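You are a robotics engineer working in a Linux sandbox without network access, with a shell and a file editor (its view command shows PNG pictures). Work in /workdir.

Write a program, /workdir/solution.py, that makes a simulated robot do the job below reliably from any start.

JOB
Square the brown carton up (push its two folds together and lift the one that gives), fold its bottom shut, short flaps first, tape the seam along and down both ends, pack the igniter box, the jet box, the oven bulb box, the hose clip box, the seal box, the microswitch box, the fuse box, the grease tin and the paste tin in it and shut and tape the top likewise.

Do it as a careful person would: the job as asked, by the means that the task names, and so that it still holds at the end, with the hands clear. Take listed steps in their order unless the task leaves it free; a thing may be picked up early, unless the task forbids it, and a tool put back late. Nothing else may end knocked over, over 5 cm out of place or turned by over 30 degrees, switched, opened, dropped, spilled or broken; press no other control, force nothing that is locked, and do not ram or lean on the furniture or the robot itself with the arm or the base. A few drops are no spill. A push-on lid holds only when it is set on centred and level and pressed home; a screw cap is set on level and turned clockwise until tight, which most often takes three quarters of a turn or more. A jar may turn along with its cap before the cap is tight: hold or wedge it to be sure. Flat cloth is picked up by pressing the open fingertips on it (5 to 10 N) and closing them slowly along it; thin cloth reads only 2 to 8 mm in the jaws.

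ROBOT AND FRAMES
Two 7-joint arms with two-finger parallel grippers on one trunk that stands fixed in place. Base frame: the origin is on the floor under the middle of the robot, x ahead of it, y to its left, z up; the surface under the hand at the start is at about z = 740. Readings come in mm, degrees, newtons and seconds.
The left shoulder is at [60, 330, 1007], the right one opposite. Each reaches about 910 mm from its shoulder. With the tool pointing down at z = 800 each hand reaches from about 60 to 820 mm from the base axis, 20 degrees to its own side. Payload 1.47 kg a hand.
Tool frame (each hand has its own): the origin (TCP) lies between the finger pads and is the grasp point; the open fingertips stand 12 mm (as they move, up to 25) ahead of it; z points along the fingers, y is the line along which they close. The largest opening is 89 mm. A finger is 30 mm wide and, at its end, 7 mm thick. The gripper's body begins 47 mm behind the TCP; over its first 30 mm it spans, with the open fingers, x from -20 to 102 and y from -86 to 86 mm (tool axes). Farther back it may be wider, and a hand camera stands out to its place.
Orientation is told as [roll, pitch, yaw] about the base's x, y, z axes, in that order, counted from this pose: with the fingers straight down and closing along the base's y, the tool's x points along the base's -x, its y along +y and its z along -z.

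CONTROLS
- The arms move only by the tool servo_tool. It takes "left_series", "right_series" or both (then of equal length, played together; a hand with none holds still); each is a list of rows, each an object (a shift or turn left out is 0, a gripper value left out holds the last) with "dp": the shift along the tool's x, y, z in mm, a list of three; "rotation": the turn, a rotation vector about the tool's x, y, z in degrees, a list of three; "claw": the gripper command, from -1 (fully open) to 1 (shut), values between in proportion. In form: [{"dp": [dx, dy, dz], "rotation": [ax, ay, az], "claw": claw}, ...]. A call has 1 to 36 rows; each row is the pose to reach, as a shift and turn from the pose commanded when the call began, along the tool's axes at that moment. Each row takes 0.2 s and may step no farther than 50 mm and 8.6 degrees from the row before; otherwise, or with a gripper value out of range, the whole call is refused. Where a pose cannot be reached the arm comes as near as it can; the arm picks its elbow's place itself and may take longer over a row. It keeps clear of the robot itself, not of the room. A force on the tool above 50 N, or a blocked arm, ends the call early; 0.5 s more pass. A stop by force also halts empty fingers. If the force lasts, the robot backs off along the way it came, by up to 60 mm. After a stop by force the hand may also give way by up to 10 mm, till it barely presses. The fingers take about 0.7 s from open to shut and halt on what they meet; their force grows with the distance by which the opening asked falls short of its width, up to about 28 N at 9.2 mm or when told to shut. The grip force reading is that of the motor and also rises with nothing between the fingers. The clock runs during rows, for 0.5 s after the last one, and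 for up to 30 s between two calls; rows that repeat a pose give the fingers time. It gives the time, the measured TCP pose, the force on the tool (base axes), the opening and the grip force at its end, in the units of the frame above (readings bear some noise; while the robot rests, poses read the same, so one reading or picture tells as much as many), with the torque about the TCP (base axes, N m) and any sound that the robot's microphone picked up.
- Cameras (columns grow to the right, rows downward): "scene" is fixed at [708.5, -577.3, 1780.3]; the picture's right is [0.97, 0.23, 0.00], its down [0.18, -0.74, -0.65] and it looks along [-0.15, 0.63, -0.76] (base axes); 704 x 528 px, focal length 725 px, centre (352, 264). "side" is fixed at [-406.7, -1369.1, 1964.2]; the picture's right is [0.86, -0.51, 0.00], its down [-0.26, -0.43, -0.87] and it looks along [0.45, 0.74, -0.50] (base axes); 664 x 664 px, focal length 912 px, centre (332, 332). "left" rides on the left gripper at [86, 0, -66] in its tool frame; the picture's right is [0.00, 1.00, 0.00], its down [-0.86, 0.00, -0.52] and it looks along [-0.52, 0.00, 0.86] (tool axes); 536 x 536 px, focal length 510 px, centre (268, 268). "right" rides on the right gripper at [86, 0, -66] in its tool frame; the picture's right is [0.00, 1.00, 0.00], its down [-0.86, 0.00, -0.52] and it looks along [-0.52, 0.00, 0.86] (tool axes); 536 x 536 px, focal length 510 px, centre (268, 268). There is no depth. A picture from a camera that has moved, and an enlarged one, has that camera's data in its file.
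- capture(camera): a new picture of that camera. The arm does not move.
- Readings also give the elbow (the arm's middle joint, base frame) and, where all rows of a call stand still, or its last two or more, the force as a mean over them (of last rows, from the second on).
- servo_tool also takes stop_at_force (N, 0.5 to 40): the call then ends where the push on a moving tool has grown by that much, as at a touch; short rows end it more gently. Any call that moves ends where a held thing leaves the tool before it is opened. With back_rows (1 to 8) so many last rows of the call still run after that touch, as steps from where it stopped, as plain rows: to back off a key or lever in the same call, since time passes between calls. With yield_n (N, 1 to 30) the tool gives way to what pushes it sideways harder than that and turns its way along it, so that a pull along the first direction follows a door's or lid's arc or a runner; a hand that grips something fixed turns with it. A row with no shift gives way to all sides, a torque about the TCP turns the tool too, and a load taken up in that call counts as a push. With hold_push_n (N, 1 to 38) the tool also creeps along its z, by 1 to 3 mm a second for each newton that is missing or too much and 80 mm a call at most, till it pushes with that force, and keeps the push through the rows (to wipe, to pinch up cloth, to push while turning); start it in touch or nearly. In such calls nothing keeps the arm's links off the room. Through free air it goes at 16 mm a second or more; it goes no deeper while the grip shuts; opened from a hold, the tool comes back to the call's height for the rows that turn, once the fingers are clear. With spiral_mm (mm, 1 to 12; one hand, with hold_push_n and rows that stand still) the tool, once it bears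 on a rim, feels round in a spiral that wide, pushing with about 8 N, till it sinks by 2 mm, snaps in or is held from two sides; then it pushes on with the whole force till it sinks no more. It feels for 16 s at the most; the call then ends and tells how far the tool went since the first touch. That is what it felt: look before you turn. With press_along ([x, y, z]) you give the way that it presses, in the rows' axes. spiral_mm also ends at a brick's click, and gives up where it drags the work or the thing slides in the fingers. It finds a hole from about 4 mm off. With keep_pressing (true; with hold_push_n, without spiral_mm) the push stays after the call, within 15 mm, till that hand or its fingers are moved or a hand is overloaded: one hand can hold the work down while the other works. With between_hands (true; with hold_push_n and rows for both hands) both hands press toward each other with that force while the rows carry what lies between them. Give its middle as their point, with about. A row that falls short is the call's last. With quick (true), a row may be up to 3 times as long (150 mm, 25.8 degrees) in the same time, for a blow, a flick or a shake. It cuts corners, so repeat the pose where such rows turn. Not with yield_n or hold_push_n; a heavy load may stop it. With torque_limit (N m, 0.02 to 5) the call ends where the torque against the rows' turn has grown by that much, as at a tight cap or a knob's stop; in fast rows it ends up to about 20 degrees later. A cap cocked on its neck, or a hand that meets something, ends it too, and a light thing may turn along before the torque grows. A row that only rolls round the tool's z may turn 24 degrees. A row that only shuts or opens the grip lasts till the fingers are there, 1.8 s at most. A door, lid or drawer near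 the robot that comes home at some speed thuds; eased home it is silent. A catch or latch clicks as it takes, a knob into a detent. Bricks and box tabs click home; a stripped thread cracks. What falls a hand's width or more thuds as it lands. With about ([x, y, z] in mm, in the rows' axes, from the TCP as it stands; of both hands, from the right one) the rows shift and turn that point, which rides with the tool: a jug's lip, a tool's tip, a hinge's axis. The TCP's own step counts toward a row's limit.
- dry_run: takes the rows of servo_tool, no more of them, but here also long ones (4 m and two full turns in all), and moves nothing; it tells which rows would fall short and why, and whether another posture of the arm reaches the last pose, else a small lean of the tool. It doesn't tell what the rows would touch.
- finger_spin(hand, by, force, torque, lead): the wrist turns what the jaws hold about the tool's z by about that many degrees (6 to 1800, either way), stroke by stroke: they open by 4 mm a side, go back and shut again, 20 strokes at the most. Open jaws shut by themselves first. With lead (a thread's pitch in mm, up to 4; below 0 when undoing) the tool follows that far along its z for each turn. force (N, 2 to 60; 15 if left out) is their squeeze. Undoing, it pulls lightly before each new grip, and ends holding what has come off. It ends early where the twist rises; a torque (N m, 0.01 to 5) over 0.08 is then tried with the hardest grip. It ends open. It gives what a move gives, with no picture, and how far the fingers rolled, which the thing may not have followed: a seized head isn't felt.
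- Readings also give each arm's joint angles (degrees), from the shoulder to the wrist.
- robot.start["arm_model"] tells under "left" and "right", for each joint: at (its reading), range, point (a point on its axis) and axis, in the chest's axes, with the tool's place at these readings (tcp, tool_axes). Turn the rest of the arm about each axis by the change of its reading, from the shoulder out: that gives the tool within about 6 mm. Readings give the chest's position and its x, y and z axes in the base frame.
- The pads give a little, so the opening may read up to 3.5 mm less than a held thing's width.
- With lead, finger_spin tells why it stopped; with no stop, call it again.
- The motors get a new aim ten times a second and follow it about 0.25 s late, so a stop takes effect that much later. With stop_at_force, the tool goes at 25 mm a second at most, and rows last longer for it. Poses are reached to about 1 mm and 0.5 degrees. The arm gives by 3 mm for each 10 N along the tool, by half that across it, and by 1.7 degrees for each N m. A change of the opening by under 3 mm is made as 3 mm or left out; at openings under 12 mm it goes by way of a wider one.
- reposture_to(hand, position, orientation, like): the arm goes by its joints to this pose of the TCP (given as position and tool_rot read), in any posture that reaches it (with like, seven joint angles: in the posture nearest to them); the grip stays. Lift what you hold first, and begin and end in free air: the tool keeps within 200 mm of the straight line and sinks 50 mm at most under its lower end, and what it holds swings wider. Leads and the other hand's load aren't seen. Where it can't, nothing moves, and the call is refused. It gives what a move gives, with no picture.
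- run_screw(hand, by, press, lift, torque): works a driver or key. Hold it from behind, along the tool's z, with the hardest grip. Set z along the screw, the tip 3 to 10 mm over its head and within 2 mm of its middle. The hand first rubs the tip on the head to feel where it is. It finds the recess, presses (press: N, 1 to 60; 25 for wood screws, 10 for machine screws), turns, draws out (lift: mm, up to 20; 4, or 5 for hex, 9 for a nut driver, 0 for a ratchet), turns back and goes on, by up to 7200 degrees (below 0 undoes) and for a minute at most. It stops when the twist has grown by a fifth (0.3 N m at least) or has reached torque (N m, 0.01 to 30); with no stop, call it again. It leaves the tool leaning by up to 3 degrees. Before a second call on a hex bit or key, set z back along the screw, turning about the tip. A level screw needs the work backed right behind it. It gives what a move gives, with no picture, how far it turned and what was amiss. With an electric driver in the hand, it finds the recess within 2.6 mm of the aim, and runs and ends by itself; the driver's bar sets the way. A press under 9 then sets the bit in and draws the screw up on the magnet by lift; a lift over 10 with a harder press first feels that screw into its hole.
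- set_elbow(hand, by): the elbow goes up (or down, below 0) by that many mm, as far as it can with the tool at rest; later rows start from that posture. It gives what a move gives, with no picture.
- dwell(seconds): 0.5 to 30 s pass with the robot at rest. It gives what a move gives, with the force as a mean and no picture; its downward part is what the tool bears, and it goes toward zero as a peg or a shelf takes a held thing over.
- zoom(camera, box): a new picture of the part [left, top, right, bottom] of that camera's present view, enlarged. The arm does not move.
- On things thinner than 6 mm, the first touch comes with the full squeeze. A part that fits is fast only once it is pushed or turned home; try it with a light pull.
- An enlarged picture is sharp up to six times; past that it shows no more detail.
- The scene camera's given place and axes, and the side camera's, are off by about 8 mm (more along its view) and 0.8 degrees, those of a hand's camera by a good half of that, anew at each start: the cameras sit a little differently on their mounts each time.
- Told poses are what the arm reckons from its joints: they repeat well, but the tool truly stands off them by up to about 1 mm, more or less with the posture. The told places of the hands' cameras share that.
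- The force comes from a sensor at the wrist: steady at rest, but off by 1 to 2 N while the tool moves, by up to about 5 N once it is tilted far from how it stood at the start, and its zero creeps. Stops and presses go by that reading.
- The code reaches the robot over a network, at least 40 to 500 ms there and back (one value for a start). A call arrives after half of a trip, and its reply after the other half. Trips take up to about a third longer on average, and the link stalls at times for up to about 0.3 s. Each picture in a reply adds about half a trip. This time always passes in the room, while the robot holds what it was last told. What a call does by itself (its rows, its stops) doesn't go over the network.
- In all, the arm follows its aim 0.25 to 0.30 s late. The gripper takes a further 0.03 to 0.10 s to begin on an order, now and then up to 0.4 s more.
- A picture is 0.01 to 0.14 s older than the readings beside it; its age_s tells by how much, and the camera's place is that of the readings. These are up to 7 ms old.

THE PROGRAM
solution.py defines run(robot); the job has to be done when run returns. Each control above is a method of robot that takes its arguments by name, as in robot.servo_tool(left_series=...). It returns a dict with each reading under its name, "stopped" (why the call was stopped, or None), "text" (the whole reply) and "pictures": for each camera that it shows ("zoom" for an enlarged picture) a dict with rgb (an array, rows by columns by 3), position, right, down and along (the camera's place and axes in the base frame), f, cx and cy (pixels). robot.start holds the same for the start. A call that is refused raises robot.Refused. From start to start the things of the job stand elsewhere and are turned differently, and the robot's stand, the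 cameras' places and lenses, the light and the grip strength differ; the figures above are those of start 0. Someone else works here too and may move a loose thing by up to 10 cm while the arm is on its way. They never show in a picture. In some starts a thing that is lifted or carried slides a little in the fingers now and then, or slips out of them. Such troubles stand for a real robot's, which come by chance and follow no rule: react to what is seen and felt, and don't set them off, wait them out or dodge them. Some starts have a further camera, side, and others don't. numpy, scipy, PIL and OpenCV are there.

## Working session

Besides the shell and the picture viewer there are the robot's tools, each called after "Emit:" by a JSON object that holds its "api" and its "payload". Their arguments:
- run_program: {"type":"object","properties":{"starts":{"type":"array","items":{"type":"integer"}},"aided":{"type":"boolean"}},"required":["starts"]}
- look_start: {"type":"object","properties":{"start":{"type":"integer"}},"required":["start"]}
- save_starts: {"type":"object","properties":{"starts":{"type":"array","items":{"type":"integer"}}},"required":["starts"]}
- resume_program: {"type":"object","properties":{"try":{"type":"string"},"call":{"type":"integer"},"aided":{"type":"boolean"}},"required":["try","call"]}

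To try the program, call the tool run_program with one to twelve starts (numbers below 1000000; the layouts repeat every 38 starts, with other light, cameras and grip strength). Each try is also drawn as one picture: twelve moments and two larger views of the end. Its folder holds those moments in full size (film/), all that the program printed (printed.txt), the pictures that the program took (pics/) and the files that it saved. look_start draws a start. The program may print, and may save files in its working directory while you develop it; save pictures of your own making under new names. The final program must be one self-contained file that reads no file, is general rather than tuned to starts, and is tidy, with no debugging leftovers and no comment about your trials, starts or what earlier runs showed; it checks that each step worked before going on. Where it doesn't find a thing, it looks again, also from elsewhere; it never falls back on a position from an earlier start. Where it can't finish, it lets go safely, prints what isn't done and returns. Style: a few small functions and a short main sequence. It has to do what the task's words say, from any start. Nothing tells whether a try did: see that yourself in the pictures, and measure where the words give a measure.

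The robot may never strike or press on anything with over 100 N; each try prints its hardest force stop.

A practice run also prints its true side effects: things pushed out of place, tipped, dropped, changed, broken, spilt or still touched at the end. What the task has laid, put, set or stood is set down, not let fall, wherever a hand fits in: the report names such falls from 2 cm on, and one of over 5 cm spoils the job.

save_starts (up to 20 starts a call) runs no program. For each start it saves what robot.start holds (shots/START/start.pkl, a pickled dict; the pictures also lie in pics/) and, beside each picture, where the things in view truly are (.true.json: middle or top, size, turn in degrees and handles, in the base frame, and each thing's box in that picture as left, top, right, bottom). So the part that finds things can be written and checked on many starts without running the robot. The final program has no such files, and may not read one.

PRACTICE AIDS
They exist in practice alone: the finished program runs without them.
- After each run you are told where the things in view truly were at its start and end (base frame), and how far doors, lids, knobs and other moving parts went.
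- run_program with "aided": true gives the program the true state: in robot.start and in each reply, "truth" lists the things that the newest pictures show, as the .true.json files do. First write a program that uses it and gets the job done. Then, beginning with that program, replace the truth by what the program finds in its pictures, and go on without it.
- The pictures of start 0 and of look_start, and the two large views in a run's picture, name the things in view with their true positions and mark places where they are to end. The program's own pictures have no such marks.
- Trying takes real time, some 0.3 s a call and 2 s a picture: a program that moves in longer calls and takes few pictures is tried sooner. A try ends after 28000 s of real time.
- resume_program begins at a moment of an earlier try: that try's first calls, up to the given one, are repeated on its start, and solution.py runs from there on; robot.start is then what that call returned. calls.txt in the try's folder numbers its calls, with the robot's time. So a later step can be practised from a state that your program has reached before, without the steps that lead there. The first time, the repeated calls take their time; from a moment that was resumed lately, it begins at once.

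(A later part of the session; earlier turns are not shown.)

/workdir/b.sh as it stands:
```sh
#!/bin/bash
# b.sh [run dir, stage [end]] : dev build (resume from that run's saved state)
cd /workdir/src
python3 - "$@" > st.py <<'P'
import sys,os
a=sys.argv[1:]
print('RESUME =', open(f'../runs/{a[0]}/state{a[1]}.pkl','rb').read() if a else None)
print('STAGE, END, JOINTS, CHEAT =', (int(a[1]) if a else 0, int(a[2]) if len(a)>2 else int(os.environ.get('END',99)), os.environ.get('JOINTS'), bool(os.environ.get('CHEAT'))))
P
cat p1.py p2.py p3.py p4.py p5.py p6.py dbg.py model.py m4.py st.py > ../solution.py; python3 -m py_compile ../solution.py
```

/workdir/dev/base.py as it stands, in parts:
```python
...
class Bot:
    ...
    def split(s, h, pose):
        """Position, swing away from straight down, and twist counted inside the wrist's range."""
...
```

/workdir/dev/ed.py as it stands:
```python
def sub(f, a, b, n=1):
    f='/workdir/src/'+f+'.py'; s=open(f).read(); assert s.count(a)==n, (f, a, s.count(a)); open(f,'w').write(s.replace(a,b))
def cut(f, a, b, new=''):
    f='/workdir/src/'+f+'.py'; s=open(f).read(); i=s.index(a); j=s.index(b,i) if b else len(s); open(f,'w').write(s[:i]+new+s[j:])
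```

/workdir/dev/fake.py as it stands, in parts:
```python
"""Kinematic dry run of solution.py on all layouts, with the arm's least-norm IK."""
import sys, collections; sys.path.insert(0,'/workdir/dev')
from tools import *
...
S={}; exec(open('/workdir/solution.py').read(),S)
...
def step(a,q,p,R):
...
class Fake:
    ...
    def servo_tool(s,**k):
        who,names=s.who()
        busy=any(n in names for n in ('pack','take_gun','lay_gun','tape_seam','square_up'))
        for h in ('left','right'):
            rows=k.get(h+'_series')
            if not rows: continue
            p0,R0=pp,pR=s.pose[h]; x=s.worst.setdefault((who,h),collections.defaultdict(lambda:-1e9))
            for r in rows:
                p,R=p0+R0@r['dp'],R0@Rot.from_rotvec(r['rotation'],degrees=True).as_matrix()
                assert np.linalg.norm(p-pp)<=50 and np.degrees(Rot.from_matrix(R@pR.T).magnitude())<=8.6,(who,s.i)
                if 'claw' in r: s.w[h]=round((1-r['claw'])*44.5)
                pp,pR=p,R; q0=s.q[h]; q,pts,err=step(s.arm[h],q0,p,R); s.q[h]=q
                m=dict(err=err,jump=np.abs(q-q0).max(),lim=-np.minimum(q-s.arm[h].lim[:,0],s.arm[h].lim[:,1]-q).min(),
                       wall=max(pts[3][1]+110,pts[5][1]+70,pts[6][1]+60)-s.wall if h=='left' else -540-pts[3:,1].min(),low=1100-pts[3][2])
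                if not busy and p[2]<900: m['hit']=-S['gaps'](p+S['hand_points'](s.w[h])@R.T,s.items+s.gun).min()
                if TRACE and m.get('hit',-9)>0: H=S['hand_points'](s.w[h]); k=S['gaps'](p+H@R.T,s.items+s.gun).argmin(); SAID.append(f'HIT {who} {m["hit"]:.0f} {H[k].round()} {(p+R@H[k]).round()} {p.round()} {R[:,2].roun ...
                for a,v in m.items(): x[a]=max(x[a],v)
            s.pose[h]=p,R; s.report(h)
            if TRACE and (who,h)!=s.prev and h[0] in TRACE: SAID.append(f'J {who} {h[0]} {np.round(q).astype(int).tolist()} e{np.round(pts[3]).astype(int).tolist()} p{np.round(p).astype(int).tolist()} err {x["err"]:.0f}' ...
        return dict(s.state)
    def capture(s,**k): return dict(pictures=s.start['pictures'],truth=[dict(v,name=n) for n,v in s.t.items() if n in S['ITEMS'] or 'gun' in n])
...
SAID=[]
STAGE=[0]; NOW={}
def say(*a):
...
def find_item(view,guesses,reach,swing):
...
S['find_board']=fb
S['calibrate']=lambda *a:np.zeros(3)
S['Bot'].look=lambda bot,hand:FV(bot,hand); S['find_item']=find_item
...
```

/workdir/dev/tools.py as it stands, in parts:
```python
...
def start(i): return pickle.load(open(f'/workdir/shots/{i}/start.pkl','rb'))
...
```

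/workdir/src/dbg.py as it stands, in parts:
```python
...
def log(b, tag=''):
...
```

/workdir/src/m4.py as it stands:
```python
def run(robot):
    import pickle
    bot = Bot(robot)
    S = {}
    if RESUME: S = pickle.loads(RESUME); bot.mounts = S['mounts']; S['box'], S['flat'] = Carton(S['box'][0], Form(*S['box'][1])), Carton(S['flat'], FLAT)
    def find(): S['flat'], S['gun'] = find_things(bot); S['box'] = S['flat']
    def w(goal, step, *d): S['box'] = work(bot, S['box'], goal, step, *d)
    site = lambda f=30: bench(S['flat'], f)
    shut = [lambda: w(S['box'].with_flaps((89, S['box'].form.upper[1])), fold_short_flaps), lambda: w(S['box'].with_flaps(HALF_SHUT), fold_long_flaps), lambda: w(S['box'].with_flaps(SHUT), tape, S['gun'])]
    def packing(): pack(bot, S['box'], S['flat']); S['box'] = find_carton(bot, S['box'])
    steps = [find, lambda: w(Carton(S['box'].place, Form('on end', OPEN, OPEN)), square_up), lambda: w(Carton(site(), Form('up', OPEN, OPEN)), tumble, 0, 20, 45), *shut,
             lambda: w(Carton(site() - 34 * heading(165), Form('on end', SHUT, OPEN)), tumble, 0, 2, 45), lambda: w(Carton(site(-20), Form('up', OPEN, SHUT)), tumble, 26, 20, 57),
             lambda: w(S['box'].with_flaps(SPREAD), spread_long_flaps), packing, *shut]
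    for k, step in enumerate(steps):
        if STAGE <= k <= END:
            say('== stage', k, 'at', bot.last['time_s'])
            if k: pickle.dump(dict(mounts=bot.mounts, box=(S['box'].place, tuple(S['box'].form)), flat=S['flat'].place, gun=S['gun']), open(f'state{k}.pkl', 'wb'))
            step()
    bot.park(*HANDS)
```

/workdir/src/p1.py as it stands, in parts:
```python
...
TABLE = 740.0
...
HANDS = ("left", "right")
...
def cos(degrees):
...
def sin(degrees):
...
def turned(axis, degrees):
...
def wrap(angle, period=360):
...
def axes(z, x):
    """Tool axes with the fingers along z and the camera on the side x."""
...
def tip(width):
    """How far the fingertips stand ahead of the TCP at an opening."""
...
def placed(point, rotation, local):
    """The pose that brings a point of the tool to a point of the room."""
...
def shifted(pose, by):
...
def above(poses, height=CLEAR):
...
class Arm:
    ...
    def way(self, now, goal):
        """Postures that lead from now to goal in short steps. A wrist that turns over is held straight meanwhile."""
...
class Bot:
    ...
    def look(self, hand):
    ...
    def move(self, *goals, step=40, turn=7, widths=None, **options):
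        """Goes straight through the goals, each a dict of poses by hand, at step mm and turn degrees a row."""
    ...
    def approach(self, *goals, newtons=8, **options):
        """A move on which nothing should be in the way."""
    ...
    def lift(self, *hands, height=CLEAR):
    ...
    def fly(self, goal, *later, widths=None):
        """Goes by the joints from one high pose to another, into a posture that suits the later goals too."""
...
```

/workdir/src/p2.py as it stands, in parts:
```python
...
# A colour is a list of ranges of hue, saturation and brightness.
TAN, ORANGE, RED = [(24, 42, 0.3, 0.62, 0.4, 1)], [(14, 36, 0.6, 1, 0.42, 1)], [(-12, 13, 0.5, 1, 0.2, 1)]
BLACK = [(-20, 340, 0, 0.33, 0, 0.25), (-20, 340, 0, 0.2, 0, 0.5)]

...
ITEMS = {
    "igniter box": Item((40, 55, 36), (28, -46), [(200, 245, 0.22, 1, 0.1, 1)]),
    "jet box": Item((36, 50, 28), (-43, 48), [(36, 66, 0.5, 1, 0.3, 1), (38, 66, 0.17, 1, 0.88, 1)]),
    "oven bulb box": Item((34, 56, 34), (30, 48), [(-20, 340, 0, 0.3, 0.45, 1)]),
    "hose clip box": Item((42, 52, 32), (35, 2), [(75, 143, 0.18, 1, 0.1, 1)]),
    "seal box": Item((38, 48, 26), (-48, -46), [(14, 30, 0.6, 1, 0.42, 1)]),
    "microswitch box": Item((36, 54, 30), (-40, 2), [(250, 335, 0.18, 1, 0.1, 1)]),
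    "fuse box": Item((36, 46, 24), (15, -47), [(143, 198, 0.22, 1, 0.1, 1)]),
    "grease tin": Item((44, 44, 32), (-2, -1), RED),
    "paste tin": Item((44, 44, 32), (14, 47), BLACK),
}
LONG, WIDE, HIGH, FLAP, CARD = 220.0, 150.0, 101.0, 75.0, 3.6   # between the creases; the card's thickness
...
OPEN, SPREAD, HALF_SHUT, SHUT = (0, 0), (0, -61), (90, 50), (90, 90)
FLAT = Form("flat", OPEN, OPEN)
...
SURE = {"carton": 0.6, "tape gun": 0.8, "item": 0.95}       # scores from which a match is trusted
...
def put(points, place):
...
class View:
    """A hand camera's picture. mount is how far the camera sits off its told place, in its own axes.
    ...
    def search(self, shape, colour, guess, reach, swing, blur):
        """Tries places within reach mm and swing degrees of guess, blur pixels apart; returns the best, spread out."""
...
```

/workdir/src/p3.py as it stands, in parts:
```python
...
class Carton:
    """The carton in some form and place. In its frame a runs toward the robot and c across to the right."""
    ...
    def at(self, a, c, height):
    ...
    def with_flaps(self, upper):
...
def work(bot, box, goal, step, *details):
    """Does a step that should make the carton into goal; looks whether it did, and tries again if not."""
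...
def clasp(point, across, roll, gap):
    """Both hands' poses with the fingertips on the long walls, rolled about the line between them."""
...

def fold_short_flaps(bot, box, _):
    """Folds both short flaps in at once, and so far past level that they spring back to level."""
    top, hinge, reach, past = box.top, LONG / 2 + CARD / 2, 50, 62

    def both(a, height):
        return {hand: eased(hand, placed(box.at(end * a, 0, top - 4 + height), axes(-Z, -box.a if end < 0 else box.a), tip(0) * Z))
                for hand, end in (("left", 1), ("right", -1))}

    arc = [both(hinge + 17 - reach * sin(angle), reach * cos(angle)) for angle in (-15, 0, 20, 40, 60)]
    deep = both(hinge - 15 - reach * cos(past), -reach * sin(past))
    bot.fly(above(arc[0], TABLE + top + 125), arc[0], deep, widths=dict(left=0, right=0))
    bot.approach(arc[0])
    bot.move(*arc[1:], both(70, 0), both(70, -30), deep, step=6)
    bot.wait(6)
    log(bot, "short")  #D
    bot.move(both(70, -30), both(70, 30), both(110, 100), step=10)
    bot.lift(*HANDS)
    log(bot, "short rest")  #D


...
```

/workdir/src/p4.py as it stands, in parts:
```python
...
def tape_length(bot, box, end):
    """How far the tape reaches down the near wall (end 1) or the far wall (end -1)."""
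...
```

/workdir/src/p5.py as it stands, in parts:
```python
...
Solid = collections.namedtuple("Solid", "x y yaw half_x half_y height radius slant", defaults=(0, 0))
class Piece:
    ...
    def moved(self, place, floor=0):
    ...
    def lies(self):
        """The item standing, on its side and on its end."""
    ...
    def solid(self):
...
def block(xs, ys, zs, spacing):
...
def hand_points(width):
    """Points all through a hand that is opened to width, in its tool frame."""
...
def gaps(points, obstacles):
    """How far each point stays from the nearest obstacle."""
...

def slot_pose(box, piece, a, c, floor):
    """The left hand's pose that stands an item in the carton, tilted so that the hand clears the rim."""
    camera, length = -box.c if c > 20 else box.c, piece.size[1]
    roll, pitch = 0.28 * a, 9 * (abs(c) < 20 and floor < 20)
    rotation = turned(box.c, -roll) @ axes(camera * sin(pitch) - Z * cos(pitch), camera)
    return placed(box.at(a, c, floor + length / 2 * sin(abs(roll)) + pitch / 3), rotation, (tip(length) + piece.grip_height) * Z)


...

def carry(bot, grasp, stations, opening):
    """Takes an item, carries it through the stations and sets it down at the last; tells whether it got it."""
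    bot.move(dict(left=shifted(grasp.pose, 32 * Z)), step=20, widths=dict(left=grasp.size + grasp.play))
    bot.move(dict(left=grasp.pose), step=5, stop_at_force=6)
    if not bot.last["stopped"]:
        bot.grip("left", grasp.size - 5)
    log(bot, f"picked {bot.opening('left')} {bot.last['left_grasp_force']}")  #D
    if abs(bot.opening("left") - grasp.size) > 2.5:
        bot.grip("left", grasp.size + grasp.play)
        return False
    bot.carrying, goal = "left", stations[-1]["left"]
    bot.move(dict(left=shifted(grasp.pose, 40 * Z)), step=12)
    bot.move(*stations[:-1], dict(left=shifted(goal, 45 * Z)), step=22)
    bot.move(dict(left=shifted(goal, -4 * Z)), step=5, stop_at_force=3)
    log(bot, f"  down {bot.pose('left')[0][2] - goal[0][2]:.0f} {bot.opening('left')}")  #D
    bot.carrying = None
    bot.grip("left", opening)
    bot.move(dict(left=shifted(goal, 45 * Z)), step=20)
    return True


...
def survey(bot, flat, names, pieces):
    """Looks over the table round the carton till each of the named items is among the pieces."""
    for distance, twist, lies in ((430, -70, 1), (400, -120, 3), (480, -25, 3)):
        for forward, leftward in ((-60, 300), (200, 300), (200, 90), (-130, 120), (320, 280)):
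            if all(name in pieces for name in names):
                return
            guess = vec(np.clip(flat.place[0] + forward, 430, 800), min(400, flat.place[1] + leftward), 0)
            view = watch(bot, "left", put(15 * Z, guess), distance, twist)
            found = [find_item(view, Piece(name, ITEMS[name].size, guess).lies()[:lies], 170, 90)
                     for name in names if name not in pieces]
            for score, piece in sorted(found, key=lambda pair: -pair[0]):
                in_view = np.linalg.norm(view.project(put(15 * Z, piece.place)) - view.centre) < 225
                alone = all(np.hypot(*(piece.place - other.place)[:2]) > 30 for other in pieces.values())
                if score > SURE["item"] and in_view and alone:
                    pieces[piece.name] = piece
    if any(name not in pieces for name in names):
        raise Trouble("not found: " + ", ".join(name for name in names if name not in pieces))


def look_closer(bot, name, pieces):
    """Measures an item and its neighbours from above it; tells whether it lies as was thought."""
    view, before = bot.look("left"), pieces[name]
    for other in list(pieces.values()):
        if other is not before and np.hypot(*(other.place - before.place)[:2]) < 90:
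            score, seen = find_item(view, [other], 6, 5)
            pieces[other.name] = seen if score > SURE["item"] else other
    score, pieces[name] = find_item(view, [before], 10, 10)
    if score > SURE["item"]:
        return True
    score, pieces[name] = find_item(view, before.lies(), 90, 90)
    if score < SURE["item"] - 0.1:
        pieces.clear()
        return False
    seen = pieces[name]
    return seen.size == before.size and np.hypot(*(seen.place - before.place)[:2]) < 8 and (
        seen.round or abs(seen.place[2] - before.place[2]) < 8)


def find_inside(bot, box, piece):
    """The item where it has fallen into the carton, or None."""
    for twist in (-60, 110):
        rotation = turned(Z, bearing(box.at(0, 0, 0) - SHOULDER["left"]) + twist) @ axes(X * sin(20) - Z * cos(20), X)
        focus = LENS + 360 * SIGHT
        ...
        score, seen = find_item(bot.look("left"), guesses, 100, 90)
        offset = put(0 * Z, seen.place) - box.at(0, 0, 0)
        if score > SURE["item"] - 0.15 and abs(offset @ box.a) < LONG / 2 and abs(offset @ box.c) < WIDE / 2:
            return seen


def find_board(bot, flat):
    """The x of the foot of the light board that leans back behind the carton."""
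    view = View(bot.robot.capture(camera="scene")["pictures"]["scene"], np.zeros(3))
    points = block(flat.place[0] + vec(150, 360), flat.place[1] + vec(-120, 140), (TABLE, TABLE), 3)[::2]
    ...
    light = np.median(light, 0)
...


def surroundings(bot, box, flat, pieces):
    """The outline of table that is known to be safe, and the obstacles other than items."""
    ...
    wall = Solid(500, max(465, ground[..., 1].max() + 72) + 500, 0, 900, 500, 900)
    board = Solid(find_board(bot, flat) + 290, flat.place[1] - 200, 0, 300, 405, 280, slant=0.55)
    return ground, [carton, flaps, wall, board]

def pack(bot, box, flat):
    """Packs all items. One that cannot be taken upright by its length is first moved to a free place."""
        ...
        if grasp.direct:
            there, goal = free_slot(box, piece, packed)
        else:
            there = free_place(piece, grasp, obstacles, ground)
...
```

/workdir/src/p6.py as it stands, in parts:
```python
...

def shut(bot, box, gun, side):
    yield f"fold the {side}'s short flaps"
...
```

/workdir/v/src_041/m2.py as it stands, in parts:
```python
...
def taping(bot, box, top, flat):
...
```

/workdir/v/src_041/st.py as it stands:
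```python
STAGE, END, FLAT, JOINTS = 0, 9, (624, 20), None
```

```bash
cd /workdir && sed -i '/#X$/d' src/p4.py && cat > v/e.py <<'E'
import sys; sys.path.insert(0,'/workdir/dev')
from ed import *
sub('p2','''TAN, ORANGE, RED = [(24, 42, 0.3, 0.62, 0.4, 1)], [(14, 36, 0.6, 1, 0.42, 1)], [(-12, 13, 0.5, 1, 0.2, 1)]
''','''TAN, ORANGE = [(24, 42, 0.3, 0.62, 0.4, 1)], [(14, 36, 0.6, 1, 0.42, 1)]
RED = [(-12, 13, 0.5, 1, 0.2, 1), (-12, 9, 0.28, 1, 0.55, 1)]
''')
for a,b in (('(28, -46)','(23, -46)'),('(-43, 48)','(-48, 48)'),('(30, 48)','(25, 48)'),('(35, 2)','(30, 2)'),('(-48, -46)','(-52, -46)'),('(-40, 2)','(-45, 2)'),('(15, -47)','(10, -47)'),('(-2, -1)','(-7, -1)'),('(14, 47)','(10, 47)')): sub('p2',a,b)
sub('p3','''def fold_short_flaps(''','''def shift(bot, start, end):
    """Takes the carton between the hands and sets it down a little aside."""
    def both(box, gap, up=0):
        return clasp(box.at(0, 0, box.middle + 15 + up), box.c, 15, gap)

    bot.fly(above(both(start, 30)), both(start, 30), both(end, 18), widths=dict(left=72, right=72))
    bot.approach(both(start, 30))
    bot.move(both(start, -6), both(start, -6, 6), both(end, -6, 6), step=5, turn=3)
    log(bot, "shifted")  #D
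    bot.move(both(end, -6), both(end, 18), step=5)
    bot.lift(*HANDS)


def fold_short_flaps(''')
cut('p5','def slot_pose','def carry','''def slot_pose(box, piece):
    """The left hand's pose that stands an item, placed in the carton's frame, there; tilted to clear the rim."""
    (a, c, _), length = piece.place, piece.size[1]
    camera, roll, pitch = -box.c if c > 20 else box.c, 0.28 * a, 9 * (abs(c) < 20 and piece.floor < 20)
    rotation = turned(box.c, -roll) @ axes(camera * sin(pitch) - Z * cos(pitch), camera)
    return placed(box.at(a, c, piece.floor + length / 2 * sin(abs(roll)) + pitch / 3), rotation,
                  (tip(length) + piece.grip_height) * Z)


def free_slot(piece, packed):
    """The item in its slot, in the carton's frame. Where something lies in the slot, another is chosen."""
    (width, length, height), own = piece.size, ITEMS[piece.name].slot
    solids = [Solid(0, 0, 0, LONG, WIDE, 2 * CARD)] + [other.solid() for other in packed]
    sole, best = block((-length / 2, length / 2), (-width / 2, width / 2), (TABLE, TABLE), 6), (np.inf,)
    for a, c in [own, *itertools.product(range(-48, 49, 6), (-47, -40, -33, -12, -6, 0, 6, 12, 33, 40, 47))]:
        heights = np.max([solid.height * (gaps(sole + (a, c, 0), [solid]) < 1) for solid in solids], 0)
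        there, top = piece.moved((a, c, 90), heights.max()), heights.max() + height
        firm = cv2.pointPolygonTest(cv2.convexHull(np.float32(sole[heights > there.floor - 5, :2])), (0, 0), True)
        under_flap = (FLAP - np.hypot(LONG / 2 - abs(a) - length / 2, max(0, HIGH - top))) * (top > 38)
        pose = slot_pose(Carton(np.zeros(3), FLAT), there)
        room = gaps(pose[0] + hand_points(length) @ pose[1].T, solids).min()
        cost = (np.hypot(a - own[0], c - own[1]) / 10 + there.floor / 5 + 4 * max(0, 5 - firm) + 4 * max(0, under_flap)
                + 2 * max(0, -room) + 10 * max(0, top - 90))
        if cost < best[0] - 3:
            best = cost, there
            if (a, c) != own: say("  other slot", a, c, round(there.floor), round(cost))  #D
    return best[1]


''')
sub('p5','''    bot.move(*stations[:-1], dict(left=shifted(goal, 45 * Z)), step=22)
''','''    bot.move(*stations[:-1], step=22)
    if goal[0][2] < stations[-2]["left"][0][2] - 100: bot.look("left")  #D
    bot.move(dict(left=shifted(goal, 45 * Z)), step=22)
''')
sub('p5','''    for distance, twist, lies in ((430, -70, 1), (400, -120, 3), (480, -25, 3)):''','''    for distance, twist, lies, doubt in ((430, -70, 1, 0), (400, -120, 3, 0), (480, -25, 3, 0.07)):''')
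sub('p5','if score > SURE["item"] and in_view','if score > SURE["item"] - doubt and in_view')
cut('p5','''    score, pieces[name] = find_item(view, [before], 10, 10)''','def find_inside','''    score, seen = find_item(view, [before], 10, 10)
    if score < SURE["item"]:
        score, seen = find_item(view, before.lies(), 90, 90)
    pieces[name], change = seen, seen.place - before.place
    same = seen.size == before.size and np.hypot(*change[:2]) < 12 and abs(wrap(change[2], 180)) < 12
    if score < SURE["item"] - 0.2 * same:
        pieces.clear()
    return same and name in pieces


''')
sub('p5','''"""The item where it has fallen into the carton, or None."""''','''"""The item where it has fallen into the carton, in the carton's frame; or None."""''')
sub('p5','''        offset = put(0 * Z, seen.place) - box.at(0, 0, 0)
        if score > SURE["item"] - 0.15 and abs(offset @ box.a) < LONG / 2 and abs(offset @ box.c) < WIDE / 2:
            return seen
''','''        a, c, yaw = (seen.place - box.place) @ turned(Z, box.place[2])
        if score > SURE["item"] - 0.15 and abs(a) < LONG / 2 and abs(c) < WIDE / 2:
            return seen.moved((a, c, yaw), seen.floor)
''')
sub('p5','def find_board(bot, flat):','def find_board(picture, flat):')
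sub('p5','View(bot.robot.capture(camera="scene")["pictures"]["scene"], np.zeros(3))','View(picture, np.zeros(3))')
sub('p5','def surroundings(bot, box, flat, pieces):','def surroundings(box, flat, foot, pieces):')
sub('p5','''    board = Solid(find_board(bot, flat) + 290,''','''    foot = max(foot, *(x + 25 for x, y in ground[:, 0] if y < flat.place[1] + 160))
    board = Solid(foot + 290,''')
sub('p5','def pack(bot, box, flat):','def pack(bot, box, flat, foot):')
sub('p5','surroundings(bot, box, flat, pieces)','surroundings(box, flat, foot, pieces)')
sub('p5','''            there, goal = free_slot(box, piece, packed)
''','''            there = free_slot(piece, packed)
            goal = slot_pose(box, there)
''')
sub('p6','''def shut(''','''def settle(bot, box, site):
    """Brings the carton to the site, if it stands too far from there for the tape gun's way."""
    if np.hypot(*(box.place - site)[:2]) < 20 and abs(box.place[2] - site[2]) < 6:
        return box
    return work(bot, box, Carton(site, box.form), shift)


def shut(''')
sub('m4',"S['box'] = S['flat']\n","S['box'] = S['flat']; S['foot'] = find_board(robot.start['pictures']['scene'], S['flat'])\n")
sub('m4',"pack(bot, S['box'], S['flat'])","pack(bot, S['box'], S['flat'], S['foot'])")
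sub('m4',"gun=S['gun'])","gun=S['gun'], foot=S['foot'])")
sub('m4',"lambda: w(S['box'].with_flaps(SHUT), tape, S['gun'])]","taping]")
sub('m4',"    shut = [","    def taping(): S['box'] = settle(bot, S['box'], site(30 if S['box'].form.lower == OPEN else 90)); w(S['box'].with_flaps(SHUT), tape, S['gun'])\n    shut = [")
E
python3 v/e.py; python3 - <<'E'
s=open('/workdir/dev/fake.py').read()
s=s.replace("S['calibrate']=","""def tl(bot,box,end,_t=S['tape_length']):
    try: _t(bot,box,end)
    except AttributeError: pass
    return 50
S['tape_length']=tl
_w=S['work']
def wk(bot,box,goal,step,*d):
    if goal.form.stand!='flat' and step.__name__ in ('tumble',):
        P=np.concatenate([S['put'](S['block']((0,1),(0,1),(0,0),.1)@np.array([p[0,1]-p[0,0],p[0,3]-p[0,0],p[1,0]-p[0,0]])+p[0,0],goal.place) for p in S['carton_shape'](goal.form)])
        g=S['gaps'](P,bot.robot.items+bot.robot.gun).min()
        if g<10: SAID.append(f'{STAGE[0]} CARTON gap {g:.0f}')
    return _w(bot,box,goal,step,*d)
S['work']=wk
S['calibrate']=""")
s=s.replace("if not busy and p[2]<900: m['hit']=-S['gaps'](p+S['hand_points'](s.w[h])@R.T,s.items+s.gun).min()","if not busy and p[2]<900: m['hit']=-S['gaps'](p+S['hand_points'](s.w[h])@R.T,s.items*(STAGE[0]<9)+s.gun).min()")
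open('/workdir/dev/fake.py','w').write(s)
E
./b.sh && OMP_NUM_THREADS=1 python3 dev/fake.py | cut -c1-200 | grep -v "tumble[26]\|find_th";  grep "CARTON\|TROUBLE\|other slot\| 12 strain\| 5 strain" v/fake.txt | cut -c1-90 | head -30
```

```text
skip 2 skip 4 skip 28 skip 34 
fold_short_flaps l  lim[1] -3@10
take_gun r  jump[4] 33@7,26@32,26@31
tape_seam r  jump[1] 27@9 lim[12] -0@7,-0@26,-0@8 wall[4] 20@19,17@33,12@13
lay_gun/fly r  wall[4] 22@19,17@33,12@13 low[1] 124@27
lay_gun r  err[2] 14@31,12@20 jump[10] 35@24,35@33,33@31
return_gun r  jump[17] 54@30,46@6,40@7 lim[1] -0@30
tumble7 r  jump[4] 48@9,28@19,25@18 hit[3] -3@23,-6@21,-6@27
pack/fly l  wall[1] 1@6
pack l  wall[2] 2@6,1@8
carry l  wall[2] 7@8,5@6
8 12 strain right 51 [ 11.   2.   0. 128.  58.   9. -65.]
27 12 strain right 30 [ 50.  28. -53.  84.  67.  75.  90.]
27 12 strain right 110 [117. -24. -55. 143.  98. -56. -71.]
```

```bash
cd /workdir && OMP_NUM_THREADS=1 python3 dev/fake.py 27 8 r >/dev/null; for i in 27; do grep "^$i " v/fake.txt | tail -46 | cut -c1-100 | head -42; done; python3 -c "
import sys; sys.path.insert(0,'dev')
from tools import *
print(start(0)['arm_model']['right']['range'])"
```

```text
27 J tape_seam r [69, 29, -51, 88, 69, 54, 97] e[160, -183, 1246] p[623, 83, 1053] err 0
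27 J tape_seam r [136, 12, -75, 132, 48, -11, 104] e[42, -241, 1291] p[422, 137, 1024] err 0
27 J tape_seam r [138, 14, -76, 133, 49, -13, 104] e[32, -236, 1288] p[411, 140, 1021] err 0
27 J tape_seam r [152, 33, -77, 136, 62, -16, 109] e[-68, -205, 1245] p[321, 164, 999] err 0
27 J tape_seam r [160, 47, -81, 136, 68, -9, 112] e[-128, -205, 1201] p[285, 174, 994] err 0
27 J tape_seam r [154, 40, -74, 136, 66, -16, 112] e[-97, -196, 1221] p[294, 171, 979] err 0
27 J tape_seam r [142, 38, -59, 138, 58, -26, 120] e[-69, -170, 1223] p[294, 171, 932] err 0
27 J tape_seam r [140, 29, -61, 139, 53, -24, 119] e[-36, -188, 1250] p[310, 167, 946] err 0
27 J tape_seam r [146, 33, -64, 138, 59, -22, 118] e[-60, -190, 1241] p[290, 172, 946] err 0
27 J tape_seam r [151, 23, -73, 137, 61, -13, 114] e[-29, -223, 1270] p[295, 171, 966] err 0
27 J tape_seam r [171, 37, -147, 138, 63, 50, 91] e[-76, -281, 1267] p[418, -38, 1104] err 0
27 12 strain right 110 [117. -24. -55. 143.  98. -56. -71.]
27 J FLY r [144, 6, -101, 140, 81, -3, 10] e[72, -275, 1299] p[492, -61, 931]
27 J FLY r [117, -24, -55, 143, 98, -56, -71] e[141, -394, 1286] p[431, -140, 990]
27 J lay_gun r [117, -24, -55, 143, 98, -56, -71] e[141, -394, 1286] p[431, -140, 990] err 0
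27 J lay_gun r [93, 27, -46, 165, 25, -38, 27] e[88, -164, 1252] p[431, -140, 802] err 0
27 J lay_gun r [86, 35, -40, 163, 20, -43, 34] e[107, -131, 1224] p[431, -140, 771] err 0
27 J lay_gun r [86, 35, -40, 163, 20, -43, 34] e[107, -131, 1224] p[431, -140, 771] err 0
27 J lay_gun r [128, 9, -75, 162, 60, -29, -13] e[63, -251, 1294] p[431, -140, 872] err 0
27 J return_gun r [122, -33, -54, 135, 102, -68, -81] e[167, -419, 1270] p[431, -140, 1045] err 1
27 J FLY r [122, -33, -54, 135, 102, -29, -81] e[167, -419, 1270] p[394, 27, 1031]
27 J FLY r [122, -33, -54, 135, 102, 10, -81] e[167, -419, 1270] p[289, 146, 1095]
27 J FLY r [85, -21, -36, 123, 68, 10, -26] e[85, -398, 1296] p[476, 58, 1213]
27 J FLY r [47, -9, -18, 112, 34, 10, 30] e[74, -339, 1304] p[609, -54, 1272]
27 J FLY r [10, 2, 0, 100, 0, 10, 86] e[124, -318, 1297] p[723, -212, 1274]
27 J FLY r [10, 2, 0, 100, 0, 44, 86] e[124, -318, 1297] p[667, -222, 1135]
27 J FLY r [10, 2, 0, 100, 0, 77, 86] e[124, -318, 1297] p[545, -244, 1051]
27 J find_gun r [10, 2, 0, 100, 0, 77, 86] e[124, -318, 1297] p[545, -244, 1051] err 0
27 J tape r [10, 2, 0, 100, 0, 77, 86] e[124, -318, 1297] p[545, -244, 1051] err 0
27 J FLY r [0, -17, 0, 115, 0, 82, 0] e[24, -330, 1302] p[450, -330, 1085]
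27 J tape r [0, -17, 0, 115, 0, 82, 0] e[24, -330, 1302] p[450, -330, 1085] err 0
27 J FLY r [28, 2, 0, 96, 0, 82, -54] e[114, -301, 1298] p[491, -101, 1081]
27 J FLY r [56, 21, 0, 77, 0, 82, -109] e[145, -203, 1262] p[383, 150, 1045]
27 J tape_length r [56, 21, 0, 77, 0, 82, -109] e[145, -203, 1262] p[383, 150, 1045] err 0
27 J tape_length r [56, 21, 0, 89, 0, 70, -109] e[146, -202, 1262] p[383, 150, 971] err 0
27 J tape_length r [56, 21, 0, 77, 0, 82, -109] e[145, -203, 1262] p[383, 150, 1045] err 0
27 J FLY r [28, 2, 0, 96, 0, 82, -54] e[114, -301, 1298] p[491, -101, 1081]
27 J FLY r [0, -17, 0, 115, 0, 82, 0] e[24, -330, 1302] p[450, -330, 1085]
27 J tape_length r [0, -17, 0, 115, 0, 82, 0] e[24, -330, 1302] p[450, -330, 1085] err 0
27 12 LENGTHS [50, 50]
27 J work12 r [0, -17, 0, 115, 0, 82, 0] e[24, -330, 1302] p[450, -330, 1085] err 0
27 J FLY r [0, -17, 0, 115, 0, 82, 0] e[24, -330, 1302] p[450, -330, 1085]
[[-175.0, 175.0], [-116.0, 118.0], [-175.0, 175.0], [-3.0, 181.0], [-175.0, 175.0], [-95.0, 178.0], [-175.0, 175.0]]
```

```bash
cd /workdir
cat > dev/sum.py <<'E'
import sys,re,glob
for d in sorted(glob.glob(f'/workdir/runs/{sys.argv[1]}*')):
    if len(sys.argv)>2 and d.split('start')[1] not in sys.argv[2:]: continue
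    print('=====',d[14:]); st=0; out=[]; last=None
    for l in open(d+'/log.txt'):
        l=l.rstrip(); m=None
        if l.startswith('== stage'): st=int(l.split()[2]); continue
        short=re.sub(r'ERR-\S+ |F \S+ \| \S+ ','',l)
        if re.search('TROUBLE|STOP|SLIPPED|poor|other slot|room -|thud|ELB',l) and 'SOUND' not in l: m=short[:230]
        elif l.startswith('refused'): m='refused '+l.split()[1]
        elif l.startswith('strain') and int(l.split()[2])>45: m=l[:18]
        elif l.startswith('LENGTHS'): m=' '.join(re.findall(r'\d+(?=\))',l)) or l; m='LEN '+m
        elif 'short rest' in l and re.search(r'(left|right)_[tb]=',l): m='rest '+' '.join(re.findall(r'(?:left|right)_[tb]=\S+',l))
        elif ' picked ' in l and float(l.split()[3])<5: m='missed'
        elif '  down ' in l and not -5<=float(l.split()[2])<=3: m=short[:40]
        elif ' gun ' in l and l[0]=='#' and st==5: m='grip '+l.split()[3]
        elif ' cut ' in l and 'snap' in l and 'cut 42' not in l: m=short[:34]
        elif l.startswith('  in '):
            v=[float(x) for x in re.findall(r'-?\d+\.?\d*',l.split('[',1)[1])]
            if max(abs(v[0]-v[3]),abs(v[1]-v[4]))>7 or len(v)>5 and v[5]>12: m=l[2:]
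        elif 'see' in l and ('carton' in l or 'gun' in l):
            k=l.split()[1]; sc=re.search(r' (-?\d\.\d\d) ',l); e=re.search(r'err (\S+) (\S+) (\S+)',l)
            if k!=last:
                first=float(sc[1])
                if e and (max(abs(float(e[1])),abs(float(e[2])))>5.5 or abs(float(e[3]))>2) or first<(0.62 if 'carton' in l else 0.85): m=l.strip()
            elif float(sc[1])>first-0.04: m=f'see {k} close {first} vs {sc[1]}'
            last=k
        elif 'see' in l and 'err' in l:
            sc=float(re.search(r' (-?\d\.\d\d) ',l)[1]); e=[abs(float(x)) for x in l.split()[-3:]]
            if sc>0.9 and max(e)>5: m=l.strip()
        if m: out.append(f'{st}:{m}')
    print(' | '.join(out)); print('last stage',st, open(d+'/printed.txt').read()[-300:].strip())
E
python3 dev/sum.py 043; ./b.sh
```

```text
===== 043_start11
5:grip 21.4 | 5:#280 STOP  -2, 12]/1 1, -42]/1 (507, 38, 866, 166, 90) right hand out of reach, approached as far as the arm can: row 10 (row 10: the arm would meet the robot's body; short by 5.0 mm and 0.0 degrees) heard: rip, rip | 5:#281 cut 46 real 110.3 -60.4 45.7  | 7:#402 STOP  13, 1]/0 -13, 0]/0 (505, 44, 792, -15, 90) stopped in row 3 (right hand): the held thing left the tool; the commanded pose is now the measured one | 9:#508 STOP front_t=-60 back_t=-61 0, 40]/0 (504, 42, 792, -16, 90) stopped in row 4 (left hand): the held thing left the tool; the commanded pose is now the measured one | 9:SLIPPED jet box [401. 263. 816.] | 9:#543 STOP front_t=-60 back_t=-61 -98, 174]/8 (504, 42, 792, -16, 90) heard: thud stopped in row 13 (left hand): the held thing left the tool; the commanded pose is now the measured one | 9:SLIPPED jet box [428. 162. 990.] | 9:microswitch box side 270 lean 44 play 13 room -42 | 9:poor free place 3.4980098055238074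 | 9:fuse box side 0 lean 44 play 13 room -5 | 9:poor free place -23.74597354941244 | 9:paste tin side 0 lean 40 play 13 room -70 | 9:poor free place -1.4728803352062414 | 9:missed | 9:paste tin side 30 lean 44 play 13 room -75 | 9:poor free place 6.7032437686586945 | 9:strain left 55 [ 2 | 9:missed | 9:paste tin side 0 lean 44 play 13 room -68 | 9:poor free place -4.477776354840557 | 9:#1058   down 25 43.7 back_t=-61 (479, 24 | 9:in igniter box [ 52. -23.   7.] (28, -46) 7 | 9:in jet box [-14.  74.   7.] (-43, 48) 4 | 9:in oven bulb box [55. 70.  7.] (30, 48) 6 | 9:in hose clip box [57. 23.  7.] (35, 2) 8 | 9:in seal box [-27. -19.   7.] (-48, -46) 0 | 9:in microswitch box [-14.  26.   8.] (-40, 2) 9 | 9:in fuse box [ 35. -23.  41.] (15, -47) 7 | 9:in grease tin [21. 22. 36.] (-2, -1) 3 | 9:in paste tin [11. 74. 40.] (14, 47) 94 | 12:#1227 STOP  22, -13]/9 (479, 24, 792, -18, 90) right hand out of reach, approached as far as the arm can: row 13 (row 13: the arm would meet the robot's body; short by 6.0 mm and 1.0 degrees) heard: rip, rip | 12:#1227 TROUBLE the right hand could not reach its goal  (479, 24, 792, -18, 90) right hand out of reach, approached as far as the arm can: row 13 (row 13: the arm would meet the robot's body; short by 6.0 mm and 1.0 degrees) heard: | 12:#1255 TROUBLE the right hand could not reach its goal  (479, 24, 792, -18, 90)
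last stage 12 tape: the right hand could not reach its goal
===== 043_start20
5:grip 27.8 | 6:strain left 112 [  | 7:strain left 68 [ 6 | 7:#458 rolled  7, 0]/0 -6, -1]/0 ELB[309.9, 233.0, 1136.1][268.9, -484.9, 1152.0] (595, 55, 803, -15, 89) | 7:#460 down  7, 3]/0 -6, 1]/0 ELB[312.0, 231.9, 1131.0][273.1, -487.0, 1144.0] (595, 55, 792, -15, 90) | 7:#462 STOP  11, 0]/0 -12, 0]/0 ELB[313.0, 234.0, 1132.0][267.9, -491.0, 1146.1] (594, 54, 792, -15, 90) stopped in row 3 (left hand): the held thing left the tool; the commanded pose is now the measured one | 9:missed | 10:rest left_t=82 | 12:refused right
last stage 12 
```

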